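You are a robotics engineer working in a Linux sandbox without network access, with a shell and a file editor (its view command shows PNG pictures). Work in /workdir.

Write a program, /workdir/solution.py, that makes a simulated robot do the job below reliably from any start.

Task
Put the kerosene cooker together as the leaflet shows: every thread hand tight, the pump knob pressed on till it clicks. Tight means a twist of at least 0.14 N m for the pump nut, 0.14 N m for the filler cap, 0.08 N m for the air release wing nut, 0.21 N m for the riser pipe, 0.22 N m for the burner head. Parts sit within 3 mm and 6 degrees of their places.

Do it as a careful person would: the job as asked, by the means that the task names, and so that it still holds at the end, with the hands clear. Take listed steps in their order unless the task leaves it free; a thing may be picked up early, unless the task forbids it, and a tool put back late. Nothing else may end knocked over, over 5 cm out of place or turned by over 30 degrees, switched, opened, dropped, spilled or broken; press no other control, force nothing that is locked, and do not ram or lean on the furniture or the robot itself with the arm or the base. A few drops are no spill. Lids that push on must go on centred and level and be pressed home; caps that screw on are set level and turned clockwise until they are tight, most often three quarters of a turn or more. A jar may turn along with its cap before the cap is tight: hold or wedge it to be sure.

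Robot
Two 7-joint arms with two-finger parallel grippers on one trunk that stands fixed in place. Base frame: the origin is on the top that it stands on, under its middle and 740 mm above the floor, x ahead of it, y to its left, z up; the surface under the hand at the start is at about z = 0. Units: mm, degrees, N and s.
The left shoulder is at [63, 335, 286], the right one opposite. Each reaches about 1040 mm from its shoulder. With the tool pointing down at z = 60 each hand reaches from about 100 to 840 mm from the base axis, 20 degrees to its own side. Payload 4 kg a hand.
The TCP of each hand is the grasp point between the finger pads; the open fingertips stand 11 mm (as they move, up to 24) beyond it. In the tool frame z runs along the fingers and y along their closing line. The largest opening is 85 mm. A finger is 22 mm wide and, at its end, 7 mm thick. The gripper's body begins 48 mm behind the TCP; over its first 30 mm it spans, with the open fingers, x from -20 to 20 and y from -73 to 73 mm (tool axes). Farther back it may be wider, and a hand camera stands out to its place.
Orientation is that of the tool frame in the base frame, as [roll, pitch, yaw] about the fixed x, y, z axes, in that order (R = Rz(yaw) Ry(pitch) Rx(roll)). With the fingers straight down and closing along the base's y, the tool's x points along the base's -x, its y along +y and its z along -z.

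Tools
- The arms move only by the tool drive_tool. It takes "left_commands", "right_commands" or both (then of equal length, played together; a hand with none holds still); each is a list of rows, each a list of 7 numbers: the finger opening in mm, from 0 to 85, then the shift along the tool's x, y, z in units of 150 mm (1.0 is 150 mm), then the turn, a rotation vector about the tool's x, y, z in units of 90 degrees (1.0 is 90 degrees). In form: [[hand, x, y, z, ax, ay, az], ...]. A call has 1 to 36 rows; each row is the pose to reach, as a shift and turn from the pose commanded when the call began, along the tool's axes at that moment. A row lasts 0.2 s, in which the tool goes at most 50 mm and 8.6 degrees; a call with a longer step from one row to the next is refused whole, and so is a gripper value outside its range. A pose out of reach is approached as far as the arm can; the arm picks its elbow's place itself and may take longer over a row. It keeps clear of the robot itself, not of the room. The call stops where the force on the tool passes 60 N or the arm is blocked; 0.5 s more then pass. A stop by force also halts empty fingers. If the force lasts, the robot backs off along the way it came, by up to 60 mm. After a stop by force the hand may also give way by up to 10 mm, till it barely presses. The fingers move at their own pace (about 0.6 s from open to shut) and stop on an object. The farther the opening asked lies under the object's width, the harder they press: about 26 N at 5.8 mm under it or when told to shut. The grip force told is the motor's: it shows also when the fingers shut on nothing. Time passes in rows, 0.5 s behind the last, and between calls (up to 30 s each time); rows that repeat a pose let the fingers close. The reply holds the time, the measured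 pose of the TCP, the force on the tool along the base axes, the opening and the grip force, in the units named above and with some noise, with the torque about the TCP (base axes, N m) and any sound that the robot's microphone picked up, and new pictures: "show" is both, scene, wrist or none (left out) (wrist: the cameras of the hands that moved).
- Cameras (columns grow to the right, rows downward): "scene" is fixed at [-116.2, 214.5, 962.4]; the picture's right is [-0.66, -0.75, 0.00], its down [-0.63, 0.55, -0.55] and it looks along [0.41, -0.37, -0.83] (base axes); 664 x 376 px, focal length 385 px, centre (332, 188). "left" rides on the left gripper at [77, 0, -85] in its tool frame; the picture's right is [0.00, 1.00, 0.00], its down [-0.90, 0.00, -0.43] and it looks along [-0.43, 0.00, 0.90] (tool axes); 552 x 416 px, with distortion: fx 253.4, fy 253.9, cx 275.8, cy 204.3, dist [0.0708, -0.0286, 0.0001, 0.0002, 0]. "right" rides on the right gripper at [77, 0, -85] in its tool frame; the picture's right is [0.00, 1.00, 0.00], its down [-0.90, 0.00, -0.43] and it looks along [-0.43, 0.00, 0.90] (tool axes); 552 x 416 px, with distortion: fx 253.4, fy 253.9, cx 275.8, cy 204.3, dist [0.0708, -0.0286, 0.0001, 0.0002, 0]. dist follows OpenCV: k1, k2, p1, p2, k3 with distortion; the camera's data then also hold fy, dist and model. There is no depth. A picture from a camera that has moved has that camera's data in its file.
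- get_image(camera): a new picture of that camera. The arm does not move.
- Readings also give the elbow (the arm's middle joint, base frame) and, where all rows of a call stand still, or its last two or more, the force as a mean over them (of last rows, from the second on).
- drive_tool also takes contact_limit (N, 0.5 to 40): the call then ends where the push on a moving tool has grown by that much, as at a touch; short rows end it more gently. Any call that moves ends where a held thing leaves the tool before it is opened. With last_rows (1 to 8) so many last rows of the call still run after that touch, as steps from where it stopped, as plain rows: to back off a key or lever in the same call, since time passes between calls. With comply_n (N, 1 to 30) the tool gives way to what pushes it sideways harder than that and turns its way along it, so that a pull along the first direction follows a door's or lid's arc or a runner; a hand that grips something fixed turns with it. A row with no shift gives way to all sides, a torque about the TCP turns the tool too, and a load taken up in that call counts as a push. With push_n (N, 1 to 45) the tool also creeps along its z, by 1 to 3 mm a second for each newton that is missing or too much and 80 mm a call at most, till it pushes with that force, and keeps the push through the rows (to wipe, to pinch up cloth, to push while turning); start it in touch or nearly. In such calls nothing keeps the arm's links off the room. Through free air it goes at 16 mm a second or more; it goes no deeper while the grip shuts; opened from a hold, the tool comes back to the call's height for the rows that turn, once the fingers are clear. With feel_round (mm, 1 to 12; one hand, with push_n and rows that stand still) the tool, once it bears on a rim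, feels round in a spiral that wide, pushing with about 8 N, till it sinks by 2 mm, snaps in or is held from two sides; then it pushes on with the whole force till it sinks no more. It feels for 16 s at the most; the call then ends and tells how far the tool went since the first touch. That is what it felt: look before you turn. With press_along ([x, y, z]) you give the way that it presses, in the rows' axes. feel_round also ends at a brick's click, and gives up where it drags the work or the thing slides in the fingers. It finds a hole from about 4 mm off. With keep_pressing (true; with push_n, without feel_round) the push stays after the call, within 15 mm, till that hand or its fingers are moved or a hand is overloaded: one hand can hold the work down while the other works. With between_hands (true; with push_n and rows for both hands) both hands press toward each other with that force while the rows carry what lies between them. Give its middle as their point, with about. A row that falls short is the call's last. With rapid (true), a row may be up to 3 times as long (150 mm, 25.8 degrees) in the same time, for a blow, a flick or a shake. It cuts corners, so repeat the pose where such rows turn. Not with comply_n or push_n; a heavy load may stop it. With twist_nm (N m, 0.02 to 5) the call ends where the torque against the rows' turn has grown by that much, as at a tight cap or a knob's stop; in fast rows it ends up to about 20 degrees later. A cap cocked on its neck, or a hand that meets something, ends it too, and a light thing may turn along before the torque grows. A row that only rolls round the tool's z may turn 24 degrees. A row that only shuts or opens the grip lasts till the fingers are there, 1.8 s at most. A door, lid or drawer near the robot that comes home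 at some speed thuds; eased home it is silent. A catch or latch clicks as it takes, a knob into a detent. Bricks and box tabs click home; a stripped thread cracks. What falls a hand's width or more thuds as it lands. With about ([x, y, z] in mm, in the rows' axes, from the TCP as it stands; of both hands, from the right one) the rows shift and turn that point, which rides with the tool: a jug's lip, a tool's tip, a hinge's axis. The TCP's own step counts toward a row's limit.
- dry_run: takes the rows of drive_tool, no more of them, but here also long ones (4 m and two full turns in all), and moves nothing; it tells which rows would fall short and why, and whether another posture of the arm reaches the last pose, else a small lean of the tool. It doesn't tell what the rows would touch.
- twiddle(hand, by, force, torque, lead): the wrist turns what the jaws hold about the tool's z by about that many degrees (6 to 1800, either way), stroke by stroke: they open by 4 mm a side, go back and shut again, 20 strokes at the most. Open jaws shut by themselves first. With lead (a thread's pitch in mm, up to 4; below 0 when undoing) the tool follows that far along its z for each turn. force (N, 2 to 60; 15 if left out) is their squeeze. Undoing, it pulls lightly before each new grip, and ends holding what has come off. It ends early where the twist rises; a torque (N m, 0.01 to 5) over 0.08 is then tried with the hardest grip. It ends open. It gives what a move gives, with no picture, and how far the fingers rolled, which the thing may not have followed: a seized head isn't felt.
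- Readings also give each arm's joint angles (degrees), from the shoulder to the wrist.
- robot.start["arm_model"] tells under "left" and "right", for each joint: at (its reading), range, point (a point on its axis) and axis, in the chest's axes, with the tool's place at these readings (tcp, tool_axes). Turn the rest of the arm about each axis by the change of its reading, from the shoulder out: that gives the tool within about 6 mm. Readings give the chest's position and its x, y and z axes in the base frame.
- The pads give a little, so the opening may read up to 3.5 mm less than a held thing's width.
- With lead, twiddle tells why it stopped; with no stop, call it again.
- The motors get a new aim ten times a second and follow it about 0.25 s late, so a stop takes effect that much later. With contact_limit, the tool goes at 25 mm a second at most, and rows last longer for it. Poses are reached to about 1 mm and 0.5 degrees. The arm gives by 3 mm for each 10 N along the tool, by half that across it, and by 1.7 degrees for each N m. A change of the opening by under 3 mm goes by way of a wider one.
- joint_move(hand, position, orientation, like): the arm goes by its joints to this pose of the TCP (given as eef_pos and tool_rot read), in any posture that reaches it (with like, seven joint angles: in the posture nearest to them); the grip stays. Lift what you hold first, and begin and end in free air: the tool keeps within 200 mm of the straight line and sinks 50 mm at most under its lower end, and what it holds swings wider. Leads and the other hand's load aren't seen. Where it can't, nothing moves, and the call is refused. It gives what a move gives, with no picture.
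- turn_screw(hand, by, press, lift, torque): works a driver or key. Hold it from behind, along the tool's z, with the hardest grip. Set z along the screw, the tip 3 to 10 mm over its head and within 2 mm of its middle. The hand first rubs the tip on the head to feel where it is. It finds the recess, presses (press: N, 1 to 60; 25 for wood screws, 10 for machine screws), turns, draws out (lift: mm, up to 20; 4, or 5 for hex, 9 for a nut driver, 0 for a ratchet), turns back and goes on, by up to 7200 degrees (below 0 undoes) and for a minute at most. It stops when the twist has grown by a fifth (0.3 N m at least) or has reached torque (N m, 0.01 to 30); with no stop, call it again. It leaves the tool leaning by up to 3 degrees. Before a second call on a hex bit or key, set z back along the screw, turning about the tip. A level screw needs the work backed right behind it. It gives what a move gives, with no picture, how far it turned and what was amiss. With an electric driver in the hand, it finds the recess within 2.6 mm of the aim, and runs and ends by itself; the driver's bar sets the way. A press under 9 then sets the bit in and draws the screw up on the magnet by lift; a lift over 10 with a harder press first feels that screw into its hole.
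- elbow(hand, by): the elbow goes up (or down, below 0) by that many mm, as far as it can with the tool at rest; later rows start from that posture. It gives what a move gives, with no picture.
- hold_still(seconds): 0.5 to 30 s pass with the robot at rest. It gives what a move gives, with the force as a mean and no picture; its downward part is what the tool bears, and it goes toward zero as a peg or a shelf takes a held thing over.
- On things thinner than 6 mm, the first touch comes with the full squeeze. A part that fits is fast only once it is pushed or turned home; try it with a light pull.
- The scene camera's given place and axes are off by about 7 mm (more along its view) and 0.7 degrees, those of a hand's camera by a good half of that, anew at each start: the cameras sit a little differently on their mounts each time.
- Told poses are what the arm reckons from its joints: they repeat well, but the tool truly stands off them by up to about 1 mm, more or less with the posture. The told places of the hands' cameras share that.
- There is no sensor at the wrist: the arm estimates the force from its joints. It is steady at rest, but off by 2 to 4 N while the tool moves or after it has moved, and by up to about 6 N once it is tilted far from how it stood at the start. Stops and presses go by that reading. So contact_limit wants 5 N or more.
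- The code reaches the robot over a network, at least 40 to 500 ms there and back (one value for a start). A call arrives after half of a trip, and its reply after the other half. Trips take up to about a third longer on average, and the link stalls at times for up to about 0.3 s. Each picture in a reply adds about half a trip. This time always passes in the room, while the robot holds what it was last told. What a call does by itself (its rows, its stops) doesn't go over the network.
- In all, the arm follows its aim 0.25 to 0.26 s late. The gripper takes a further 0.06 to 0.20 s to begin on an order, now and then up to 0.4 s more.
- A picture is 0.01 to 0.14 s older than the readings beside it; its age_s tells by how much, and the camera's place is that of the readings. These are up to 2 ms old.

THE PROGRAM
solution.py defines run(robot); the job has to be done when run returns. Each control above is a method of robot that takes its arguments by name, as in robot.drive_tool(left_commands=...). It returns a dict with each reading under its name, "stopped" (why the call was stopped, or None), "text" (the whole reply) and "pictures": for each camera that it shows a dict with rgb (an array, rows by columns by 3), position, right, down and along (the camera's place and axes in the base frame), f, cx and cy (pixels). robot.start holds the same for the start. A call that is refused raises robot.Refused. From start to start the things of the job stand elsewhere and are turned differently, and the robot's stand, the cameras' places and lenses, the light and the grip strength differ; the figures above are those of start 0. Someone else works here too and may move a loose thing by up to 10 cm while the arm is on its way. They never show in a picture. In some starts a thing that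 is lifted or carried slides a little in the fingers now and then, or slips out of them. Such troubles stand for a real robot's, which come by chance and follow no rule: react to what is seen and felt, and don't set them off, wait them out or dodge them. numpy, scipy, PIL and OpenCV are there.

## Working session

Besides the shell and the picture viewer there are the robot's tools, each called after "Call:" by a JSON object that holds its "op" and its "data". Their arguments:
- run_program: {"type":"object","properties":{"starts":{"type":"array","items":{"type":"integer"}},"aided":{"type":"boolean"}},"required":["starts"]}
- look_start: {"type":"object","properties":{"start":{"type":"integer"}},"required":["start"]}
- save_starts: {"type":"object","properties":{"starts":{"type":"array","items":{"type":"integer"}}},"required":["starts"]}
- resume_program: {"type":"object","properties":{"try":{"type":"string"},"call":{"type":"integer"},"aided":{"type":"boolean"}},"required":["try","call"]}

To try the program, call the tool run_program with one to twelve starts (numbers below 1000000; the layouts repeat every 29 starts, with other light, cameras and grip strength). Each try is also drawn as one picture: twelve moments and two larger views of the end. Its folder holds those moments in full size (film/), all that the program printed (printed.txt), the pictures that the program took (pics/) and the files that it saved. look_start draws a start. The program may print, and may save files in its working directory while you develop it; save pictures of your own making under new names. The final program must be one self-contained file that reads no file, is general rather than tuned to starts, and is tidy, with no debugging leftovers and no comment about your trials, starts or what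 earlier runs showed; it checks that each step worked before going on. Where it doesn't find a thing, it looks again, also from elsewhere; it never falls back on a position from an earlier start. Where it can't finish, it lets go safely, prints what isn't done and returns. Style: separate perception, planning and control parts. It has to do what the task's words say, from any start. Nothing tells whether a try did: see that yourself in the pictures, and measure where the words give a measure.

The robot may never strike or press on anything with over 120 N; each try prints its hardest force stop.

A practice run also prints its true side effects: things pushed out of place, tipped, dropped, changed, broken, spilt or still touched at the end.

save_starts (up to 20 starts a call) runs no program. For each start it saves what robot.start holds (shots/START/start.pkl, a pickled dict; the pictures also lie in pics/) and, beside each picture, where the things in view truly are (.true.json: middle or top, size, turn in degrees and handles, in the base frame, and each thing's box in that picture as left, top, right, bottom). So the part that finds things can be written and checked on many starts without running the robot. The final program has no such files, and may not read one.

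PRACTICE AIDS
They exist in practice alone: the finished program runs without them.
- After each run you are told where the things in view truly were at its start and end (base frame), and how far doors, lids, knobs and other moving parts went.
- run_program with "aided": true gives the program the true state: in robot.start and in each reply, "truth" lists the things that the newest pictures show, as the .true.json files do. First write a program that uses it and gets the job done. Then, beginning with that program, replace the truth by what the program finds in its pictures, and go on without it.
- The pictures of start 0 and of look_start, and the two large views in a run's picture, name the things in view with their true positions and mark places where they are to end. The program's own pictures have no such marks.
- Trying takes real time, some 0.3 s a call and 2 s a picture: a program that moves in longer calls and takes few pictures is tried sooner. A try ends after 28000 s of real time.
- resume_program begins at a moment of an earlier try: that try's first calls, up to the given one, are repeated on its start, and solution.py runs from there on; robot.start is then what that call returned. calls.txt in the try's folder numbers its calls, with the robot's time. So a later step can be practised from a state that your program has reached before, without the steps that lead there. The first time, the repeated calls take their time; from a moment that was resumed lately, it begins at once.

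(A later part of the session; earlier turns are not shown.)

```bash
cd /workdir/src; cat l_arm.py m_bench.py
```

```text
# =============================================================================
# Control: the arms
# =============================================================================

class Setback(Exception):
    """Something didn't work out as planned; `spot` tells where a part was lost, if one was."""

    def __init__(self, message, spot=None):
        super().__init__(message)
        self.spot = spot


@dataclass
class Load:
    """A part in a hand."""
    kind: Kind
    grip: Grip          # as it was planned
    held: np.ndarray    # its pose in the tool's frame, as it was last seen
    origin: np.ndarray  # where it was taken from


class Arm:
    """One arm with its hand and camera; `aim` is the pose that the tool was last told to take."""

    def __init__(self, robot, side):
        self.robot, self.side, self.load, self.sounds = robot, side, None, []
        self.linkage = Linkage(robot.start["arm_model"][side], np.array(robot.start["chest position"]))
        self.note(robot.start)
        self.aim, self.opening = self.pose, min(85.0, self.width)
        self.told_mount = inverse(self.pose) @ camera_pose(robot.start["pictures"][side])
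        self.lens = Lens(self.told_mount)

    def note(self, reply):
        read = {key[len(self.side) + 1:]: value for key, value in reply.items() if key.startswith(self.side)}
        self.pose = pose_of(read["eef_pos"], Rotation.from_euler("xyz", read["tool_rot"], degrees=True).as_matrix())
        self.joints, self.width, self.squeeze = np.array(read["joint angles"]), read["width"], read["gripper_force"]
        self.twist = read["wrist_torque"][2]
        self.fell_short = any("out of reach" in key for key in read)
        self.sounds.append(str(reply.get("heard", "")))

    def call(self, control, **arguments):
        try:
            reply = getattr(self.robot, control)(**arguments)
        except self.robot.Refused as refusal:
            raise Setback(f"the {self.side} arm refused a move ({refusal})") from None
        self.note(reply)
        if self.load and not self.holds(self.load.grip.hold):
            self.aim, self.load = self.pose, None
            raise Setback("it slipped out of the fingers", self.pose[:3, 3])
        return reply

    def holds(self, hold):
        return self.width > hold.width - min(3.5, 0.45 * hold.width)

    @property
    def outline(self):
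        return skeleton(self.linkage, self.joints)[0]

    @property
    def cargo(self):
        """Points of the part in the hand, in the tool's frame."""
        if not self.load:
            return np.zeros((0, 3))
        return carry(self.load.held, self.load.kind.points[::1 + len(self.load.kind.points) // 200])

    def drive(self, poses, opening=None, **options):
        """Lead the tool through the poses, a row each, and then set the fingers; tell whether it was stopped."""
        rows = [(self.opening, pose) for pose in poses]
        if opening is not None:
            rows.append((float(np.clip(opening, 0, 85)), poses[-1] if poses else self.aim))
        for first in range(0, len(rows), 36):
            openings, goals = zip(*rows[first:first + 36])
            steps = [inverse(self.aim) @ goal for goal in goals]
            commands = np.c_[openings, [step[:3, 3] / 150 for step in steps], unwrapped(map(rotation_vector, steps)) / 90]
            self.reply = self.call("drive_tool", **{self.side + "_commands": commands.round(6).tolist()}, **options)
            stopped = self.reply["stopped"]
            if stopped or "push_n" in options:
                self.aim = nearest_on_way([self.aim, *goals], self.pose) if "row's line" in str(stopped) else self.pose
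                return True
            self.aim, self.opening = goals[-1], openings[-1]
            if self.fell_short and np.linalg.norm((self.pose - self.aim)[:3, 3]) > 3:
                self.aim = self.pose
                raise Setback(f"the {self.side} arm fell short of its aim")
        return False

    def glide(self, pose, pace=35):
        """Go to a pose along a straight line, at most `pace` millimetres a row."""
        if self.drive(straight_line(self.aim, pose, pace)):
            raise Setback(f"the {self.side} hand met something")

    def probe(self, pose, force, pace=2):
        """Go slowly toward a pose until the hand meets a force; tell whether it did."""
        return self.drive(straight_line(self.aim, pose, pace), contact_limit=force)

    def feel_round(self):
        """Rub a held part in a spiral on what it bears on, until it sinks in."""
        self.drive([self.aim] * 2, push_n=8, feel_round=4, press_along=(-self.aim[2, :3]).tolist())

    def swing(self, goal):
        """Go to a posture by the joints."""
        angles = Rotation.from_matrix(goal.pose[:3, :3]).as_euler("xyz", degrees=True)
        stopped = self.call("joint_move", hand=self.side, position=goal.pose[:3, 3].tolist(),
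                            orientation=angles.tolist(), like=goal.joints.tolist())["stopped"]
        self.aim = self.pose if stopped else goal.pose
        if stopped:
            raise Setback(f"the {self.side} arm was stopped on its way")

    def follow(self, route):
        for goal in route.postures:
            change = np.abs(goal.joints - self.joints)
            plumb = flat_distance(goal.pose[:3, 3], self.aim[:3, 3]) < 10 and np.abs(goal.pose - self.aim)[:3, :3].max() < 0.1
            if plumb or change[:6].max() < 15 and change[6] < 40:
                self.glide(goal.pose)
            else:
                self.swing(goal)

    def grip(self, opening):
        self.drive([], opening)

    def lift_elbow(self):
        """Rolling the hand to and fro lets the elbow sag sideways."""
        if abs(self.joints[2]) > 30:
            self.call("elbow", hand=self.side, by=120)

    def look(self):
        """Take a picture, in free air."""
        self.drive([self.aim], show="wrist")
        picture = self.reply["pictures"][self.side]
        self.aim = pose_of(self.pose[:3, 3], camera_pose(picture)[:3, :3] @ self.told_mount[:3, :3].T)
        return View(picture, self.lens, self.aim, self.width)


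# =============================================================================
# Control: getting about, and keeping track of where things are
# =============================================================================

class Bench:
    """Both arms in their room."""

    AHEAD = np.array([400.0, 0.0, 0.0])     # where the search for the work begins

    def __init__(self, robot):
        self.arms = [Arm(robot, side) for side in ("left", "right")]
        self.room = Room([arm.linkage.foot for arm in self.arms])
        self.cameras, self.tank, self.fitted = [], None, {}

    def arm_of(self, linkage):
        return next(arm for arm in self.arms if arm.linkage is linkage)

    def partner(self, arm):
        return next(other for other in self.arms if other is not arm)

    def route(self, arm, goal):
        return plan_route(self.room, arm.linkage, Posture(arm.joints, arm.aim), goal, arm.opening, arm.cargo, self.partner(arm).outline)

    def park(self, arm, busy):
        """Move an arm aside if that brings it clearly farther from some points."""
        def crowding(joints):
            return np.sum(np.maximum(0, 1 - cdist(skeleton(arm.linkage, joints)[0][14:], busy).min(1) / 330) ** 2)

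        outward, now = np.sign(arm.linkage.foot[1]), crowding(arm.joints)
        poses = [hand_down(arm.linkage.foot + out * bearing(outward * side) + CRUISE * Z, outward * side)
                 for out in (300, 420) for side in range(-45, 106, 15)]
        goals = [goal for goal in (posture(arm.linkage, pose) for pose in poses) if goal and self.is_free(arm, goal)
                 and crowding(goal.joints) < 0.7 * now - 0.1]
        for goal in sorted(goals, key=lambda goal: crowding(goal.joints) + abs(goal.joints[0] - arm.joints[0]) / 300)[:6]:
            route = self.route(arm, goal)
            if not route.blocked and route.trespass < 10:
                return arm.follow(route)

    def travel(self, arm, pose, daring=True):
        """Bring a tool to a pose, with the other arm out of the way; only a daring move may graze what no picture showed."""
        goal = posture(arm.linkage, pose)
        if goal is None:
            raise Setback(f"the {arm.side} arm can't reach the place")
        way = np.linspace(arm.joints, goal.joints, 5)
        self.park(self.partner(arm), np.concatenate([skeleton(arm.linkage, joints)[0][14:] for joints in way]))
        route = self.route(arm, goal)
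        if route.blocked or route.trespass > 10 and not daring:
            raise Setback(f"the {arm.side} arm has no free way")
        arm.follow(route)

    def is_free(self, arm, goal):
        """Whether a posture is known to be clear of everything but the other arm, which can make way."""
        column = beads([self.partner(arm).linkage.foot, self.partner(arm).linkage.foot + 600 * Z])
        return (self.room.trespass(carry(goal.pose, hand_points(85.0)) - 10 * Z) == 0 and self.room.clearance(goal.pose, 85.0) > 15
                and robot_gap(arm.linkage, goal.joints, 85.0, column) > 10)

    def look(self, arm):
        view = arm.look().mask_fingers()
        self.room.carve(view)
        self.room.refresh()
        return view

    def view_from(self, arm, pose):
        """A picture from a pose, or None if the hand can't get there safely."""
        goal = posture(arm.linkage, pose)
        if goal is None or not self.is_free(arm, goal):
            return None
        try:
            self.travel(arm, pose, daring=False)
            if arm.opening < 85:
                arm.grip(85)
            return self.look(arm)
        except Setback:
            return None

    def explore(self, coverage, middle, radius, count, thorough=False):
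        """Take up to so many pictures of the table around a point, each from where it adds most."""
        views = []
        for _ in range(count):
            stands = coverage.ranked(middle, radius, thorough)
            view = next(filter(None, (self.view_from(self.arm_of(linkage), pose) for linkage, pose in stands)), None)
            if view is None:
                break
            coverage.add(view)
            views.append(view)
        return views

    def first_views(self, arm):
        """Look around on the spot, and learn from the pictures how the camera sits and how it sees the table."""
        roll, views = turn(Z, -60 * np.sign(arm.joints[6] * arm.linkage.signs[6])), []
        for opening in (85, 45, 12):
            arm.drive(straight_line(arm.aim, arm.aim @ roll, 1) if views else [], opening)
            views.append(arm.look())
        calibrate_on_pads(views)
        arm.lens.learn_table([view.mask_fingers() for view in views])
        for view in views:
            self.room.carve(view)
        self.room.refresh()
        self.cameras.append((arm.linkage, views[0]))
        return views

    def tank_views(self, arm):
        """Look at the tank from all around, and correct the camera's mount by it."""
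        out = (self.tank.middle - arm.linkage.foot) * [1, 1, 0]
        stand = arm.linkage.foot + unit(out) * np.clip(np.linalg.norm(out), 260, 640) + 175 * Z
        if flat_distance(stand, self.tank.middle) > 130:
            return []
        rolls = sorted((-120, 0, 120), key=lambda roll: roll * arm.joints[6] * arm.linkage.signs[6])
        views = list(filter(None, (self.view_from(arm, hand_down(stand, heading(out) + roll)) for roll in rolls)))
        if len(views) > 1:
            self.tank.pose = calibrate_on_tank(views, self.tank.pose, self.room.apart_from(self.tank))
        return views

    def survey(self):
        """Find the tank and everything that belongs to it."""
        views = [view for arm in self.arms for view in self.first_views(arm)]
        coverage = Coverage(self.room, self.cameras, views)
        for radius in (450, 600, 800):
            views += self.explore(coverage, self.AHEAD, radius, 5)
            self.tank = find_large(views, Chart(views, self.AHEAD, radius + 150, 5.0), TANK, [])
            if self.tank and self.tank.quality > LIKELY:
                break
        else:
            raise Setback("the tank is nowhere to be seen")
        self.room.add(self.tank)
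        views += self.explore(coverage, self.tank.middle, 600, 12)
        self.list_large(views, (BOARD, RACK, PAN_SUPPORT), self.tank.middle, 750)
        for arm in self.arms:
            views += self.tank_views(arm)
        self.list_large(views, (BOARD, RACK, PAN_SUPPORT), self.tank.middle, 750)
        self.list_small(views, SMALL_PARTS, self.tank.middle, 630)

    def loose(self, *kinds):
        return [thing for thing in self.room.things if thing.kind in kinds and thing not in self.fitted]

    def list_large(self, views, kinds, middle, radius):
        """Find some large things anew around a point, and the rods with their holder."""
        chart = Chart(views, middle, radius, 5.0)
        for kind in kinds:
            stale = self.loose(kind) + [rod for rod in self.loose(LEG, PLUNGER) if kind is RACK and tilt_of(rod.pose) < 30]
            scenery = [thing for thing in self.room.things if thing not in stale]
            found = find_large(views, chart, kind, scenery)
            if found and found.quality > DOUBTFUL:
                self.room.remove(*stale)
                self.room.add(found, *(find_rods(views, found, scenery + [found]) if kind is RACK else ()))

    def list_small(self, views, kinds, middle, radius):
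        """Find some small parts anew around a point."""
        self.room.remove(*self.loose(*kinds))
        for thing in find_small(views, Chart(views, middle, radius), kinds, self.room.things, self.room.open_ground()):
            self.room.add(thing, *stand_under(thing, self.room.things))

    def locate(self, kind):
        """The likeliest loose part of a kind; it is searched for if none is known."""
        return max(self.loose(kind), key=lambda thing: thing.quality, default=None) or self.search(kind, self.tank.middle, 300)

    def search(self, kind, spot, least_radius=0):
        """Look for a part around the spot where it was lost, and then farther and farther."""
        coverage, views = Coverage(self.room, self.cameras, []), []
        for radius, count, least in ((150, 2, SURE), (150, 2, LIKELY), (300, 5, LIKELY), (750, 16, DOUBTFUL)):
            if radius >= least_radius:
                views += self.explore(coverage, spot, radius, count, thorough=True)
                found = self.recognise(views, kind, spot, radius) if views else None
                if found and found.quality > least:
                    return found
        raise Setback(f"the {kind.name} is nowhere to be seen")

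    def recognise(self, views, kind, spot, radius):
        """Bring what is known of a kind of part up to date from pictures around a spot; tell the likeliest."""
        if kind is PAN_SUPPORT:
            self.list_large(views, [kind], spot, radius + kind.radius)
        elif kind in SMALL_PARTS:
            unsure = [thing.kind for thing in self.loose(*SMALL_PARTS) if radius > 600 and thing.kind is not kind]
            self.list_small(views, [kind, *unsure], spot, radius)
        else:
            self.list_large(views, [RACK], spot, radius + RACK.radius)
            lying = find_lying_rod(views, Chart(views, spot, radius + kind.radius), kind, self.room.things)
            if lying and lying.quality > LIKELY:
                self.room.remove(*(rod for rod in self.loose(kind) if overlap(rod, lying) and tilt_of(rod.pose) > 30))
                self.room.add(lying)
                return lying
        return max(self.loose(kind), key=lambda thing: thing.quality, default=None)

    def confirm(self, thing, views):
        """The part as near pictures show it."""
        seen = find_again(views, thing, self.room.apart_from(thing))
        self.room.remove(thing)
        if not seen or seen.quality < (DOUBTFUL if np.linalg.norm(seen.middle - thing.middle) < 4 else LIKELY):
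            raise Setback("it isn't where it was seen", thing.middle)
        self.room.add(seen)
        return seen

    def sight_cooker(self, view, in_front):
        """Bring the pose of the tank and of all that is on it up to date."""
        found = find_cooker(view, self.tank.pose, [(thing.kind, place) for thing, place in self.fitted.items()], in_front)
        if found.quality < DOUBTFUL:
            raise Setback("the cooker can't be made out")
        self.tank.pose = found.pose
        for thing, place in self.fitted.items():
            thing.pose = found.pose @ place
        self.room.refresh()
```

```bash
cd /workdir/src; cat d_view.py e_calib.py; cat ../trace.py
```

```text
TABLE_TINT = np.float32([0.23, 0.10])


class Lens:
    """Where a camera sits on what carries it, and how it sees the colour of the table."""

    def __init__(self, mount):
        self.mount, self.table = mount, None

    def learn_table(self, views):
        tints = np.concatenate([view.tint[view.open > 0] for view in views])
        self.table = np.median(tints[tints[:, 0] > 0.7 * np.percentile(tints[:, 0], 92)], axis=0)


def camera_pose(picture):
    axes = np.array([picture["right"], picture["down"], picture["along"]]).T
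    return pose_of(picture["position"], Rotation.from_matrix(axes).as_matrix())


class View:
    """A picture, with the pose of the tool that carried the camera and the opening of its fingers."""

    def __init__(self, picture, lens, tool=np.eye(4), width=None):
        self.lens, self.tool, self.width = lens, tool, width
        self.focal = np.array([picture["f"], picture.get("fy", picture["f"])])
        self.centre = np.array([picture["cx"], picture["cy"]]) - 0.5
        self.radial = np.array(picture.get("dist", (0, 0)))[:2]
        self.rgb = cv2.GaussianBlur(np.asarray(picture["rgb"], np.float32), (0, 0), 0.6)
        self.open = np.zeros(self.rgb.shape[:2], np.uint8)
        self.open[3:-3, 3:-3] = 255

    @property
    def pose(self):
        return self.tool @ self.lens.mount

    @property
    def eye(self):
        return self.pose[:3, 3]

    def project(self, points):
        local = carry(inverse(self.pose), points)
        xy = np.clip(local[..., :2] / np.maximum(local[..., 2:], 1e-3), -4, 4)
        r2 = np.minimum((xy ** 2).sum(-1, keepdims=True), 2.2)
        return xy * (1 + self.radial[0] * r2 + self.radial[1] * r2 ** 2) * self.focal + self.centre

    def rays(self, pixels):
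        bent = (np.asarray(pixels, float) - self.centre) / self.focal
        xy = bent
        for _ in range(5):
            r2 = (xy ** 2).sum(-1, keepdims=True)
            xy = bent / (1 + self.radial[0] * r2 + self.radial[1] * r2 ** 2)
        return unit(np.concatenate([xy, np.ones_like(xy[..., :1])], -1)) @ self.pose[:3, :3].T

    def on_plane(self, pixels, height):
        rays = self.rays(pixels)
        return self.eye + rays * (height - self.eye[2]) / np.minimum(rays[..., 2:], -1e-3)

    def shows(self, pixels):
        return sample(self.open, pixels) > 250

    def silhouette(self, clouds, margin):
        """A mask over the convex hulls of some sets of points."""
        mask = np.zeros_like(self.open)
        for cloud in clouds:
            hull = cv2.convexHull(np.round(self.project(cloud) * 8).astype(np.int32))
            cv2.fillConvexPoly(mask, hull, 255, shift=3)
        return cv2.dilate(mask, disc(margin)) > 0

    def mask_fingers(self):
        self.open[self.silhouette([carry(self.tool, plate.corners) for plate in fingers(self.width)], 2)] = 0
        return self

    @cached_property
    def tint(self):
        """The logarithms of green over red and of green over blue."""
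        logs = np.log(cv2.GaussianBlur(self.rgb, (0, 0), 1.0) + 6)
        return logs[..., 1:2] - logs[..., ::2]

    @cached_property
    def bare(self):
        """A mask of the bare table: patches of its colour, with the glare that they shade into."""
        green, blue = self.tint[..., 0] / self.lens.table[0], self.tint[..., 1] - self.lens.table[1]
        bright = np.log(cv2.GaussianBlur(self.rgb[..., 1], (0, 0), 1.0) + 25)
        steep = [np.hypot(*np.gradient(cv2.GaussianBlur(image, (0, 0), 1.0))) for image in (green, bright)]
        smooth = self.open * ((green > 0.15) & (np.abs(blue) < 0.17) & (steep[0] < 0.045) & (steep[1] < 0.05))
        count, patches = cv2.connectedComponents(cv2.morphologyEx(smooth, cv2.MORPH_OPEN, disc(3)), connectivity=4)
        sure = ndimage.mean(green > 0.78, patches, np.arange(count)) > 0.3
        sure[0] = False
        return cv2.dilate(np.uint8(255) * sure[patches], disc(1))

    @cached_property
    def colour(self):
        """The tint against grey, and the logarithm of the brightness against that of the table nearby."""
        bright, bare = np.log(self.rgb[..., 1] + 6), np.float32(self.bare[::8, ::8] > 0)
        level = (cv2.GaussianBlur(bare * bright[::8, ::8], (0, 0), 7) + 0.01 * np.median(bright)) / (cv2.GaussianBlur(bare, (0, 0), 7) + 0.01)
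        return np.dstack([self.tint - self.lens.table + TABLE_TINT, bright - cv2.resize(level, bright.shape[::-1])]).astype(np.float32)

    @cached_property
    def flow(self):
        """The strength of edges with twice their direction, as two channels."""
        gx, gy = (cv2.Sobel(self.rgb, cv2.CV_32F, *d, scale=0.25) for d in ((1, 0), (0, 1)))
        tensor = np.dstack([(gx * gx - gy * gy).sum(2), 2 * (gx * gy).sum(2)])
        tensor /= (self.rgb.mean(2, keepdims=True) + 40) ** 2
        tensor /= np.linalg.norm(tensor, axis=2, keepdims=True) + 0.12 ** 2
        return cv2.GaussianBlur(tensor * (self.open[..., None] > 0), (0, 0), 1.0)


def disc(radius):
    return cv2.getStructuringElement(cv2.MORPH_ELLIPSE, (2 * radius + 1,) * 2)


def sample(image, pixels):
    """The image at an array of pixel positions, interpolated."""
    flat = np.asarray(pixels, np.float32).reshape(-1, 2)
    count = len(flat)
    grid = np.zeros((count // 512 + 1, 512, 2), np.float32)
    grid.reshape(-1, 2)[:count] = flat
    values = cv2.remap(image, grid, None, cv2.INTER_LINEAR).reshape(-1, *image.shape[2:])[:count]
    return values.reshape(np.shape(pixels)[:-1] + image.shape[2:])


def contour(view, solids, pose, others=(), spacing=2.5):
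    """The visible edge points of a body (in its own frame), with their pixels and normals in the picture."""
    eye = carry(inverse(pose), view.eye)
    step = spacing * np.linalg.norm(eye) / view.focal[0]
    points, tangents, outward = map(np.concatenate, zip(*(solid.edges(eye, step) for solid in solids)))
    pixels = view.project(carry(pose, points))
    keep = view.shows(pixels)
    keep[keep] = ~hidden(carry(pose, points + 0.25 * outward)[keep], view.eye, [(solids, pose), *others])
    points, pixels = points[keep], pixels[keep]
    along = unit(view.project(carry(pose, points + 0.1 * tangents[keep])) - pixels)
    return points, pixels, along[:, ::-1] * [1, -1]


def edge_match(view, solids, pose, trials, others, spacing):
    """How well a body's edges meet the picture's at each of some poses near the given one: (sums, count)."""
    points, _, normals = contour(view, solids, pose, others, spacing)
    wanted = np.c_[normals[:, 0] ** 2 - normals[:, 1] ** 2, 2 * normals.prod(1)]
    moved = points @ trials[:, :3, :3].transpose(0, 2, 1) + trials[:, None, :3, 3]
    return (sample(view.flow, view.project(moved)) * wanted).sum((1, 2)), len(points)


def nearest_edges(view, pixels, normals, sigma):
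    """For each pixel: how far along its normal the likeliest edge lies, and how clear it is (0 to 1)."""
    steps = span(math.ceil(2.5 * sigma) + 1, 0.5)
    line = pixels[:, None] + steps[:, None] * normals[:, None]
    along = (normals[:, ::-1] * [1, -1])[:, None]
    profile = sum(sample(view.rgb, line + k * along) for k in (-1, 0, 1)) / 3
    slope = np.linalg.norm(profile[:, 2:] - profile[:, :-2], axis=-1) / (profile[:, 1:-1].mean(-1) + 40)
    before, here, after = slope[:, :-2], slope[:, 1:-1], slope[:, 2:]
    clarity = here ** 2 / (here ** 2 + 0.06 ** 2) * ((here >= before) & (here > after)) * view.shows(line[:, 2:-2])
    best = np.argmax(clarity * here ** 0.25 * np.exp(-0.5 * (steps[2:-2] / sigma) ** 2), axis=1)
    pick = np.arange(len(pixels)), best
    fine = (before[pick] - after[pick]) / np.minimum(before[pick] - 2 * here[pick] + after[pick], -1e-9) / 2
    return steps[2:-2][best] + 0.5 * np.clip(fine, -0.5, 0.5), clarity[pick]


@dataclass
class Fit:
    values: np.ndarray
    support: float      # the share of the model's edges that the pictures confirm
    count: int
    spread: np.ndarray  # the standard error of each value


def fit_edges(scene, start, slack, sigmas=(3, 2, 1.2, 0.8, 0.8), spacing=2.5):
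    """Adjust some values until the edges of bodies meet those in the pictures.

    scene(values) lists (view, solids, their pose, bodies in front); slack tells how far
    each value is expected to be from its start."""
    start, slack = np.array(start, float), np.array(slack, float)
    values, info = start.copy(), np.diag(slack ** -2.0)
    miss = clarity = np.zeros(0)
    for sigma in sigmas:
        found = []
        for view, solids, pose, others in scene(values):
            points, pixels, normals = contour(view, solids, pose, others, spacing)
            offset, clear = nearest_edges(view, pixels, normals, sigma)
            found.append((points, normals, (pixels * normals).sum(1) + offset, clear))

        def misses(trial):
            return np.concatenate([(view.project(carry(pose, points)) * normals).sum(1) - goal
                                   for (view, _, pose, _), (points, normals, goal, _) in zip(scene(trial), found)])

        clarity, miss = np.concatenate([f[3] for f in found]), misses(values)
        jacobian = np.array([(misses(values + 0.01 * e) - miss) / 0.01 for e in np.eye(len(values))]).T
        for _ in range(4):
            weight = clarity / (1 + (miss / (0.6 * sigma)) ** 2) ** 2
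            info = jacobian.T @ (weight[:, None] * jacobian) + np.diag(slack ** -2.0)
            step = -np.linalg.solve(info, jacobian.T @ (weight * miss) + (values - start) / slack ** 2)
            values, miss = values + step, miss + jacobian @ step
    support = float(np.mean(clarity * np.exp(-0.5 * (miss / 0.8) ** 2))) if len(miss) else 0.0
    return Fit(values, support, len(miss), np.sqrt(np.diag(np.linalg.inv(info))))


def remounted(view, change, pose):
    """Where a body would have to be for the view to show it as a camera moved by `change` does."""
    return view.pose @ inverse(change) @ inverse(view.pose) @ pose


def calibrate_on_pads(views):
    """Correct the mount of a hand's camera from pictures of its own finger pads."""
    lens, offsets = views[0].lens, lattice(*[span(14, 1.5)] * 3)
    match = sum(edge_match(view, pads(view.width), view.tool, shifted(view.tool, -offsets @ view.tool[:3, :3].T), (), 6)[0]
                for view in views)
    lens.mount = shift(*offsets[np.argmax(match)]) @ lens.mount
    fit = fit_edges(lambda v: [(view, pads(view.width), remounted(view, nudge(v), view.tool), ()) for view in views],
                    np.zeros(6), [2, 2, 2, 0.3, 0.3, 0.3], (3, 2, 1.5, 1, 0.8, 0.8))
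    lens.mount = lens.mount @ nudge(fit.values)


def calibrate_on_tank(views, tank, scenery):
    """Correct the mount of a hand's camera from views all around the tank; tell the tank's pose."""
    def moved(values):
        return tank @ shift(*values[:2]) @ turn(Z, values[2])

    fit = fit_edges(lambda v: [(view, TANK.solids, remounted(view, nudge(v[3:]), moved(v)), blockers(view, TANK, tank, scenery)) for view in views],
                    np.zeros(9), [3, 3, 2, 1.5, 1.5, 1.5, 0.5, 0.5, 0.5], (5, 4, 3, 2, 1.5, 1, 0.8, 0.8))
    views[0].lens.mount = views[0].lens.mount @ nudge(fit.values[3:])
    return moved(fit.values)




# ---- dev tracing (not part of the final program) ----
import pickle as _pk, time as _time, traceback as _tb, io as _io, os as _os, resource as _res
_G = globals(); _LOG = open('log.txt', 'w'); _S = dict(t=0.0, calls=0, truth=None, kind=None, views=0); _REC = open('rec.pkl', 'wb')
np.set_printoptions(precision=1, suppress=True, linewidth=220)
def _log(*a): print('%6.1f #%d' % (_S['t'], _S['calls']), *a, file=_LOG, flush=True)
class _P(_pk.Pickler):
    def persistent_id(s, o):
        if isinstance(o, Kind): return ('kind', o.name)
        if isinstance(o, type) and _G.get(o.__name__) is o and o.__module__ == __name__: return ('class', o.__name__)
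        if isinstance(o, View) and hasattr(o, 'no'): return ('view', o.no, o.lens.mount.tolist(), None if o.lens.table is None else o.lens.table.tolist())
        if o is _S.get('robot'): return ('robot',)
def _rec(*o): _P(_REC).dump(o); _REC.flush()
def _th(t): return 'None' if t is None else f'{t.kind.name[-9:]} q{t.quality:.2f} n{t.edges} {t.middle} t{tilt_of(t.pose):.1f}'
def _true(name=None):
    return [(t['centre'], t['tilt']) + ((t['yaw'],) if 'tank' in t['name'] else ()) for t in _S['truth'] or [] if t['name'] == (name or _S['kind'])] if _S['truth'] else ''
def _wrap(owner, name, after=None, before=None):
    f = owner[name] if isinstance(owner, dict) else getattr(owner, name)
    def g(*a, **k):
        if before: before(*a, **k)
        t0 = _time.process_time(); r = f(*a, **k); _S['cpu'] = _time.process_time() - t0
        if after: after(r, *a, **k)
        return r
    owner.__setitem__(name, g) if isinstance(owner, dict) else setattr(owner, name, g)
def _noted(r, arm, reply):
    _S['t'] = reply['time_s']
    if reply.get('truth'): _S['truth'] = reply['truth']
    if reply.get('heard'): _log('HEARD', reply['heard'])
    if reply.get('stopped') and 'as much as was asked' not in reply['stopped']: _log('STOPPED', arm.side, reply['stopped'][:140], arm.pose[:3, 3], reply[arm.side + '_ft_force'])
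    if arm.fell_short: _log('SHORT', [v for k, v in reply.items() if 'out of reach' in k], arm.joints)
    arm.force = reply[arm.side + '_ft_force']
_wrap(Arm, 'note', _noted)
def _count(arm, control, **k): _S['calls'] += 1
_wrap(Arm, 'call', before=_count)
def _looked(v, arm):
    v.no = _S['views']; _S['views'] += 1; p = arm.reply['pictures'][arm.side]
    _rec('view', v.no, arm.side, {**p, 'rgb': cv2.imencode('.png', np.asarray(p['rgb']))[1].tobytes()}, v.tool, v.width, arm.reply.get('truth'), _S['t'])
_wrap(Arm, 'look', _looked)
_init = Setback.__init__
def _sb(s, m, spot=None): _init(s, m, spot); _log('SETBACK', m, spot, '<'.join(f.name for f in _tb.extract_stack()[-2::-1] if f.name != 'g')[:70])
Setback.__init__ = _sb
_wrap(Arm, 'follow', lambda r, arm, route: _log('  went', arm.side, arm.aim[:3, 3], len(route.postures), 'tres', route.trespass, arm.joints.round()))
_wrap(Arm, 'probe', lambda r, arm, pose, force, **k: _log('  probe', force, r, 'left %.1f' % pose_gap(arm.pose, pose, 0), 'part', (arm.pose @ arm.load.held)[:3, 3] if arm.load else '', arm.force))
_wrap(Arm, 'feel_round', lambda r, arm: _log('  felt', arm.pose[:3, 3], arm.reply['text'][-200:].replace('\n', ' ') if 0 else {k: v for k, v in arm.reply.items() if not k.startswith(('left_', 'right_', 'chest', 'text', 'pictures', 'truth', 'time'))}))
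def _recorded(name, show):
    def after(r, *a, **k): _log(' ', name, 'v%d' % (_S['views'] - 1), show(r, *a), '%.1fs' % _S['cpu'])
    _wrap(_G, name, after, lambda *a, **k: _rec('call', name, a, k))
_recorded('find_again', lambda r, views, thing, *a: f'{_th(r)} moved {r.middle - thing.middle if r else 0} {_true()}')
_recorded('find_in_hand', lambda r, view, kind, held, *a: f'q{r.quality:.2f} n{r.edges} d{(r.pose - held)[:3, 3]} r{rotation_vector(r.pose @ inverse(held))} at {carry(view.tool @ r.pose, kind.middle)} {_true()}')
_recorded('find_cooker', lambda r, view, tank, *a: f'q{r.quality:.2f} n{r.edges} d{(r.pose - tank)[:3, 3]} at {r.pose[:3, 3]} {heading(r.pose[:3, 0]):.1f} {_true("cooker tank")}')
_recorded('find_on_cooker', lambda r, views, thing, *a: f'{_th(r)} d{(r.pose - thing.pose)[:3, 3]} {_true()}')
_wrap(_G, 'find_large', lambda r, *a: _log('  large', _th(r), '%.1fs' % _S['cpu']))
_wrap(_G, 'find_lying_rod', lambda r, *a: _log('  lying', _th(r), '%.1fs' % _S['cpu']))
_wrap(_G, 'find_rods', lambda r, *a: _log('  rods', [_th(t) for t in r]))
_wrap(_G, 'find_small', lambda r, *a: _log('  small %.1fs' % _S['cpu'], *('\n      ' + _th(t) for t in r)))
_wrap(Planner, 'choose', lambda p, pl, *a: _log('  plan', p and ('LR'[pl.linkages.index(p.linkage)], round(p.cost, 1), 'lean %.0f' % tilt_of(p.grip.pose @ turn(X, 180)), None if p.spot is None else (p.spot[:3, 3], round(tilt_of(p.spot)))), '%.1fs' % _S['cpu']))
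_wrap(Job, 'lift', lambda r, job, arm, *a: _log('  lifted', arm.width, arm.squeeze, arm.load.held[:3, 3]))
_wrap(Screwing, 'stroke', lambda r, s, end: _log('  stroke %.0f/%.0f twist %.2f under %.1f' % (s.turned, s.needed, r, s.under), s.arm.pose[:3, 3], s.arm.force, s.arm.joints[[2, 6]]))
_wrap(Bench, 'search', before=lambda b, kind, spot, *a: _log('SEARCH', kind.name, spot))
def _step(job, step):
    _S['kind'] = step.kind.name; _log('==', step.kind.name, 'cpu %.0f' % _time.process_time(), 'mem %d' % (_res.getrusage(_res.RUSAGE_SELF).ru_maxrss // 1024), _time.strftime('%H:%M:%S'))
    b = _io.BytesIO(); keep = [(a.reply, a.sounds) for a in job.bench.arms]
    for a in job.bench.arms: a.reply = None
    _P(b).dump(job); _rec('state', STEPS.index(step), _S['calls'], b.getvalue())
    for a, (r, s) in zip(job.bench.arms, keep): a.reply = r
_wrap(Job, 'carry_out', before=_step)
_run = run
def run(robot):
    _S['robot'] = robot; _log('pid', _os.getpid(), _os.getcwd(), _os.uname()[1], _time.strftime('%H:%M:%S'))
    try: _run(robot)
    except BaseException: _log(_tb.format_exc()); raise
    finally: _log('END cpu %.0f' % _time.process_time(), _time.strftime('%H:%M:%S'))
```

```bash
cd /workdir/src; cat e_find.py
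```

```text
SURE, LIKELY, DOUBTFUL = 0.52, 0.4, 0.25    # grades of a thing's quality


def likeness(colours, colour):
    """How well colours fit one that glare may wash out or shade deepen, from 0 to 1."""
    tint = np.array(colour[:2])
    depth = np.clip(colours[..., :2] @ tint / (tint @ tint), 0.55, 1.35)
    off = np.linalg.norm(colours[..., :2] - depth[..., None] * tint, axis=-1) / (0.08 + 0.11 * np.linalg.norm(tint))
    return np.exp(-0.5 * off ** 2 - 0.5 * ((colours[..., 2] - colour[2]) / 0.65) ** 2)


class Chart:
    """Pictures laid out on the table around a point, as seen from above."""

    def __init__(self, views, middle, radius, step=3.0):
        self.views, self.step = views, step
        count = len(span(radius, step))
        self.cells = (lattice(span(radius, step), span(radius, step), [0]) + [*middle[:2], 0]).reshape(count, count, 3)

    def layers(self, height):
        """For each view: the rows and columns that it covers, their colours, and which of them it shows well."""
        for view in self.views:
            steep = np.linalg.norm(self.cells[..., :2] - view.eye[:2], axis=-1) < 1.25 * (view.eye[2] - height)
            if steep.sum() > 100:
                window = ndimage.find_objects(steep.astype(int))[0]
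                pixels = view.project(self.cells[window] + height * Z)
                yield window, sample(view.colour, pixels), steep[window] & view.shows(pixels)

    def blend(self, height, measure):
        """The mean of a measure over the views, in which the lower values count more: what one view hides, another shows."""
        total, weight = np.zeros((2, *self.cells.shape[:2]), np.float32)
        for window, colours, shown in self.layers(height):
            total[window] += shown * np.sqrt(measure(colours, shown))
            weight[window] += shown
        return (total / (weight + 0.15)) ** 2

    def oddness(self, colours, shown):
        """How much each cell differs from its surroundings."""
        filled = np.where(shown[..., None], colours, colours[tuple(ndimage.distance_transform_edt(~shown, return_indices=True)[1])])
        around = cv2.medianBlur(np.uint8(np.clip(filled * 80 + 128, 0, 255)), 2 * int(42 / self.step) + 1)
        off = (((colours - (around - 127.5) / 80) / (0.16, 0.16, 0.4)) ** 2).sum(-1)
        return off / (off + 1)

    def peaks(self, score, apart, least):
        tops = np.argwhere((score == ndimage.maximum_filter(score, int(2 * apart / self.step))) & (score > least))
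        return [(score[tuple(top)], self.cells[tuple(top)]) for top in tops]

    def outline_poses(self, kind, height, lying=np.eye(4), period=360, count=2):
        """The poses in which the outline of a large thing best covers its colour, and nothing else of that colour."""
        alike = self.blend(height, lambda colours, _: likeness(colours, kind.colour))
        half, found = int((kind.radius + 25) / self.step), []
        for spin in np.arange(0, period, 5):
            pose = turn(Z, spin) @ lying @ shift(*-kind.middle)
            inside = np.zeros((2 * half + 1,) * 2, np.uint8)
            inside[tuple(np.round(carry(pose, kind.points)[:, :2] / self.step).astype(int).T + half)] = 1
            inside = cv2.morphologyEx(inside, cv2.MORPH_CLOSE, disc(2))
            rim = cv2.dilate(inside, disc(int(18 / self.step))) - inside
            score = cv2.filter2D(alike, -1, np.float32(inside / inside.sum() - 0.7 * rim / rim.sum()), borderType=cv2.BORDER_CONSTANT)
            found += [(value, shift(*cell) @ pose) for value, cell in self.peaks(score, 60, 0.5 * score.max() + 0.01)]
        poses = []
        for _, pose in sorted(found, key=lambda entry: -entry[0]):
            if all(flat_distance(carry(pose, kind.middle), carry(other, kind.middle)) > 60 for other in poses):
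                poses.append(pose)
        return poses[:count]


def floor_under(points, scenery):
    """The height of the table, or of the board, under each point."""
    floor = np.zeros(len(points))
    for thing in scenery:
        if thing.kind is BOARD:
            floor[BOARD.solids[0].distance(carry(inverse(thing.pose), points) * [1, 1, 0] + Z) < 0] = BOARD.height
    return floor


def settled(kind, pose, scenery):
    """The pose raised or lowered until the thing touches the table or the board."""
    points = carry(pose, kind.points)
    return shift(z=(floor_under(points, scenery) - points[:, 2]).max()) @ pose


def blockers(view, kind, pose, scenery):
    """The bodies that may stand between a camera and a thing."""
    sight = beads([carry(pose, kind.middle), view.eye], 15)
    return [thing.body for thing in scenery if thing.kind not in (BOARD, STAND)
            and np.linalg.norm(sight - thing.middle, axis=1).min() < thing.kind.radius + kind.radius]


def best_views(views, kind, pose, scenery, count):
    """The views that show most of a thing, favouring near ones and different directions."""
    points, worth = carry(pose, kind.hull[::max(1, len(kind.hull) // 24)]), {}
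    for view in views:
        seen = view.shows(view.project(points)) & (carry(inverse(view.pose), points)[:, 2] > 30)
        if seen.mean() > 0.4:
            seen &= ~hidden(points, view.eye, blockers(view, kind, pose, scenery))
            worth[view] = seen.mean() ** 2 / np.linalg.norm(view.eye - points.mean(0))
    chosen = []
    while worth and len(chosen) < count:
        chosen.append(max(worth, key=worth.get))
        worth = {view: value * min(1.0, 0.6 + angle_between(view.eye - points.mean(0), chosen[-1].eye - points.mean(0)) / 60)
                 for view, value in worth.items() if view is not chosen[-1] and value > 0.3 * worth[chosen[-1]]}
    return chosen


def slide_to_edges(views, kind, pose, reach, scenery):
    """The pose shifted along the table to where its edges fit best, and how well they do."""
    pixel = max(np.linalg.norm(view.eye - pose[:3, 3]) / view.focal[0] for view in views)
    step = max(1.5 * pixel, reach / 14)
    trials = shifted(pose, lattice(span(reach, step), span(reach, step), [0]))
    spacing = max(3.0, kind.radius / pixel / 8)
    sums, counts = zip(*(edge_match(view, kind.solids, pose, trials, blockers(view, kind, pose, scenery), spacing) for view in views))
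    best = np.argmax(sum(sums))
    return trials[best], sum(sums)[best] / (sum(counts) + 10)


def colour_match(views, kind, pose, scenery):
    """The share of a thing's visible surface that has its colour."""
    every = max(1, len(kind.skin[0]) // 250)
    points, normals = carry(pose, kind.skin[0][::every]), kind.skin[1][::every] @ pose[:3, :3].T
    total = weight = 0.0
    for view in views:
        facing, pixels = (unit(view.eye - points) * normals).sum(1), view.project(points)
        seen = (facing > 0.3) & view.shows(pixels) & (sample(view.rgb, pixels).min(1) < 235)
        seen[seen] = ~hidden((points + 0.3 * normals)[seen], view.eye, [(kind.solids, pose), *blockers(view, kind, pose, scenery)])
        total += facing[seen] @ likeness(sample(view.colour, pixels[seen]), kind.colour)
        weight += facing[seen].sum()
    return (total + 1) / (weight + 4)


def refine(views, kind, pose, scenery, slack, sigmas=(2.5, 1.5, 1.0, 0.8), pivot=None):
    """Fit a thing's pose to the pictures; `slack` gives its freedom along and about the base's axes."""
    centre = shift(*carry(pose, kind.middle if pivot is None else pivot))
    front = {view: blockers(view, kind, pose, scenery) for view in views}

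    def moved(values):
        return centre @ nudge(values) @ inverse(centre) @ pose

    fit = fit_edges(lambda values: [(view, kind.solids, moved(values), front[view]) for view in views], np.zeros(6), slack, sigmas)
    return moved(fit.values), fit


def appraise(views, kind, pose, scenery, slack, **options):
    """The thing at its fitted pose; its quality joins what its edges and its colour say."""
    pose, fit = refine(views, kind, pose, scenery, slack, **options)
    colour = min(1.0, 0.35 + 1.3 * colour_match(views, kind, pose, scenery))
    return Thing(kind, pose, colour * fit.support * fit.count / (fit.count + 15), fit.count)


def board_edge(kind, spot, scenery):
    """The share of the ground around a part that is board, and the direction in which that lies."""
    reach = np.linalg.norm(kind.hull[kind.hull[:, 2] < 1, :2], axis=1).max() + 8
    ring = np.array([bearing(side) for side in range(0, 360, 6)])
    raised = floor_under(spot + reach * ring, scenery) > 0
    return raised.mean(), unit(ring[raised].sum(0))


def level_poses(kind, spot, scenery):
    """The ways in which a part may stand at a spot, upright or upside down."""
    share, _ = board_edge(kind, spot, scenery)
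    floors = [0.0] * bool(share < 1) + [BOARD.height] * bool(share > 0)
    if kind is WASHER and share > 0:
        floors.append(BOARD.height + STAND.height)
    spins = np.arange(0, kind.period, 20) if kind.period else [0]
    return [shift(*spot[:2], floor + kind.middle[2]) @ turn(Z, spin) @ turn(X, tilt) @ shift(*-kind.middle)
            for tilt in kind.rests if tilt in (0, 180) for spin in spins for floor in floors]


def odd_poses(kind, spot, scenery):
    """The ways in which a part may lie on its side at a spot, or lean on the board's edge."""
    ways = [turn(Z, spin) @ turn(X, tilt) for tilt in kind.rests if tilt not in (0, 180)
            for spin in np.linspace(0, 360, int(1.1 * kind.radius), endpoint=False)]
    share, uphill = board_edge(kind, spot, scenery)
    if 0 < share < 0.65:
        ways += [turn(np.cross(uphill, Z), tilt) for tilt in (12, 23)]
    return [settled(kind, shift(*spot[:2]) @ axes @ shift(*-kind.middle), scenery) for axes in ways]


def identify(views, kind, spot, scenery, level):
    """The best account of a small part near a spot, standing level or not; None if there is none."""
    views = best_views(views, kind, settled(kind, shift(*spot[:2]), scenery), scenery, 4)
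    poses = (level_poses if level else odd_poses)(kind, spot * [1, 1, 0], scenery) if views else []
    reach = 14 + kind.radius * (0.45 if level else 0.1)
    trials = sorted((slide_to_edges(views, kind, pose, reach, scenery) for pose in poses), key=lambda trial: -trial[1])
    slack = [3, 3, 0.3, 0.01, 0.01, 12] if level else [3, 3, 1.5, 6, 6, 12]
    return likeliest(appraise(views, kind, pose, scenery, slack) for pose, match in trials[:3] if match > max(0.1, 0.75 * trials[0][1]))


def likeliest(things):
    return max(filter(None, things), key=lambda thing: thing.evidence, default=None)


def find_large(views, chart, kind, scenery):
    """The likeliest pose of a large thing that stands level on the table, or None."""
    height, spins = {TANK: (55, span(180, 6)), BOARD: (8, span(6, 2)), RACK: (38, span(6, 2)), PAN_SUPPORT: (4, span(45, 5))}[kind]
    things = []
    for pose in chart.outline_poses(kind, height, period=90 if kind is TANK else kind.period):
        pose = shift(z=-pose[2, 3]) @ pose
        seen = best_views(views, kind, pose, scenery, 5)
        if seen:
            pose = max((slide_to_edges(seen[:3], kind, pose @ turn(Z, spin), 18, scenery) for spin in spins), key=lambda trial: trial[1])[0]
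            things.append(appraise(seen, kind, pose, scenery, [4, 4, 0.01, 0.01, 0.01, 3], sigmas=(3, 2, 1.5, 1, 0.8)))
    return max(things, key=lambda thing: thing.quality, default=None)


def standing_rod(views, kind, foot, scenery):
    """The account of a rod that stands in a hole, or None."""
    pose = shift(*foot)
    views = best_views(views, kind, pose, scenery, 4)
    if not views:
        return None
    leans = np.array([pose @ turn([*lean, 0]) for lean in lattice(span(5, 0.5), span(5, 0.5))])
    match = sum(edge_match(view, kind.solids, pose, leans, blockers(view, kind, pose, scenery), 4)[0] for view in views)
    best = np.argmax(match * (1 - 0.03 * np.array([tilt_of(lean) for lean in leans])))
    return appraise(views, kind, leans[best], scenery, [1.5, 1.5, 0.3, 1, 1, 0.01], pivot=(0, 0, 0))


def find_rods(views, rack, scenery):
    """What stands in each hole of the rod holder; where the pictures don't show that, a leg may."""
    rods = []
    for foot in carry(rack.pose, RACK_HOLES):
        rod = likeliest(standing_rod(views, kind, foot, scenery) for kind in (LEG, PLUNGER))
        rods.append(rod if rod and rod.quality > DOUBTFUL else Thing(LEG, shift(*foot), 0.0))
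    return rods


def find_lying_rod(views, chart, kind, scenery):
    """The likeliest pose of a rod that lies on the table, or None."""
    trials = []
    for pose in chart.outline_poses(kind, 6, turn(X, kind.rests[0]), 360, 4):
        middle = shift(*carry(pose, kind.middle))
        seen = best_views(views, kind, settled(kind, pose, scenery), scenery, 4)
        turned = [settled(kind, middle @ turn(Z, end + spin) @ inverse(middle) @ pose, scenery) for end in (0, 180) for spin in span(6, 1.5)]
        if seen:
            trials.append((seen, max((slide_to_edges(seen, kind, pose, 15, scenery) for pose in turned), key=lambda trial: trial[1])[0]))
    return likeliest(appraise(seen, kind, pose, scenery, [3, 3, 1.5, 2, 2, 3]) for seen, pose in trials)


def find_small(views, chart, kinds, scenery, is_open):
    """Match small parts to the places where something of their colour stands out from the table or the board."""
    def blurred(height, measure, size):
        return cv2.GaussianBlur(chart.blend(height, measure), (0, 0), size / chart.step)

    odd, untried = {height: blurred(height, chart.oddness, 7) for height in (10, 24)}, {}
    for kind in kinds:
        alike = {height: blurred(height, lambda colours, _: likeness(colours, kind.colour), 5) for height in odd}
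        peaks = chart.peaks(np.maximum(*(odd[height] * alike[height] for height in odd)), 20, 0.03)
        spots = [cell for _, cell in sorted(peaks, key=lambda peak: -peak[0]) if is_open(cell)]
        untried[kind] = {True: spots, False: spots}
    found, offers = [], []
    for level, count, least in ((True, 7, SURE), (False, 5, SURE), (True, 20, LIKELY), (False, 8, DOUBTFUL)):
        for kind in kinds:
            if all(thing.kind is not kind for thing in found):
                free = [spot for spot in untried[kind][level]
                        if all(flat_distance(spot, thing.middle) > 0.6 * thing.kind.radius + 8 for thing in found)]
                offers += [identify(views, kind, spot, scenery, level) for spot in free[:count]]
                untried[kind][level] = free[count:]
        for offer in sorted(filter(None, offers), key=lambda thing: -thing.quality):
            if offer.quality > least and not any(offer.kind is thing.kind or overlap(offer, thing) for thing in found):
                found.append(offer)
    return found


def overlap(a, b):
    """Whether two small things are too near each other for both to be real."""
    return flat_distance(a.middle, b.middle) < 0.5 * (a.kind.radius + b.kind.radius)


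def stand_under(thing, scenery):
    """The little stand that a washer lies on, if it does."""
    boards = [board for board in scenery if board.kind is BOARD and thing.kind is WASHER and thing.pose[2, 3] > BOARD.height + 4]
    return [Thing(STAND, pose_of((*thing.middle[:2], BOARD.height), board.pose[:3, :3])) for board in boards]


def find_again(views, thing, scenery):
    """The account that near views give of a part at the place where it is thought to be, or None."""
    kind, pose = thing.kind, thing.pose
    if kind in (LEG, PLUNGER) and tilt_of(pose) < 30:
        return standing_rod(views, kind, pose[:3, 3], scenery)
    level = kind is PAN_SUPPORT or min(tilt_of(pose), 180 - tilt_of(pose)) < 1
    slack = [3, 3, 0.3, 0.01, 0.01, 5] if level else [3, 3, 1.5, 4, 4, 5]
    things = [appraise(views, kind, slide_to_edges(views, kind, pose, 10, scenery)[0], scenery, slack)]
    if kind in SMALL_PARTS:
        things.append(identify(views, kind, thing.middle, scenery, True))
        if not level or likeliest(things).quality < SURE + 0.1 or 0 < board_edge(kind, thing.middle, scenery)[0] < 1:
            things.append(identify(views, kind, thing.middle, scenery, False))
    return likeliest(things)


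def find_in_hand(view, kind, held, scenery):
    """The account of a part between the pads, where it may have slid or turned, in the tool's frame."""
    def appraised(pose, slack):
        front = blockers(view, kind, view.tool @ pose, scenery)
        fit = fit_edges(lambda v: [(view, kind.solids, view.tool @ nudge(v) @ pose, front)], np.zeros(6), slack)
        return Thing(kind, nudge(fit.values) @ pose, fit.support, fit.count)

    slides = np.array([shift(x, 0, z) @ turn(Y, angle) @ held for x, z, angle in lattice(span(8, 1), np.arange(-4, 17), span(15, 2.5))])
    match = edge_match(view, kind.solids, view.tool @ held, view.tool @ slides, (), 5)[0]
    lean = 0.6 if kind.radius > 38 else 0.02
    steady = appraised(held, [1, 0.3, 0.02, lean / 3, lean, 0.01])
    slid = appraised(slides[np.argmax(match)], [1.5, 0.3, 1.5, lean / 3, 2, 0.01])
    return slid if slid.quality > 1.15 * steady.quality + 0.03 else steady


def find_cooker(view, tank, parts, others):
    """The account of the tank, near its last pose; `parts` are on it, each as (kind, pose on the tank)."""
    def moved(start, values):
        return start @ shift(*values[:3]) @ turn(Z, values[3])

    def appraised(start):
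        def scene(values):
            bodies = [(kind.solids, moved(start, values) @ place) for kind, place in [(TANK, np.eye(4)), *parts]]
            return [(view, *body, others + bodies[:k] + bodies[k + 1:]) for k, body in enumerate(bodies)]

        fit = fit_edges(scene, np.zeros(4), [2, 2, 0.2, 1.5], spacing=3.5)
        return Thing(TANK, moved(start, fit.values), fit.support, fit.count)

    tank = shift(z=-tank[2, 3]) @ tank
    found = appraised(tank)
    for reach, turns in ((14, span(12, 2)), (110, span(45, 5))):
        if found.quality < LIKELY:
            spots = lattice(span(reach - 14, 28), span(reach - 14, 28), [0])
            trials = [slide_to_edges([view], TANK, shift(*spot) @ tank @ turn(Z, spin), 14, []) for spot in spots for spin in turns]
            found = max(found, appraised(max(trials, key=lambda trial: trial[1])[0]), key=lambda thing: thing.quality)
    return found


def find_on_cooker(views, thing, scenery):
    """The account of a part that should sit in its place on the cooker."""
    return appraise(views, thing.kind, thing.pose, scenery, [0.3, 0.3, 1.5, 1, 1, 3], pivot=(0, 0, 0))
```

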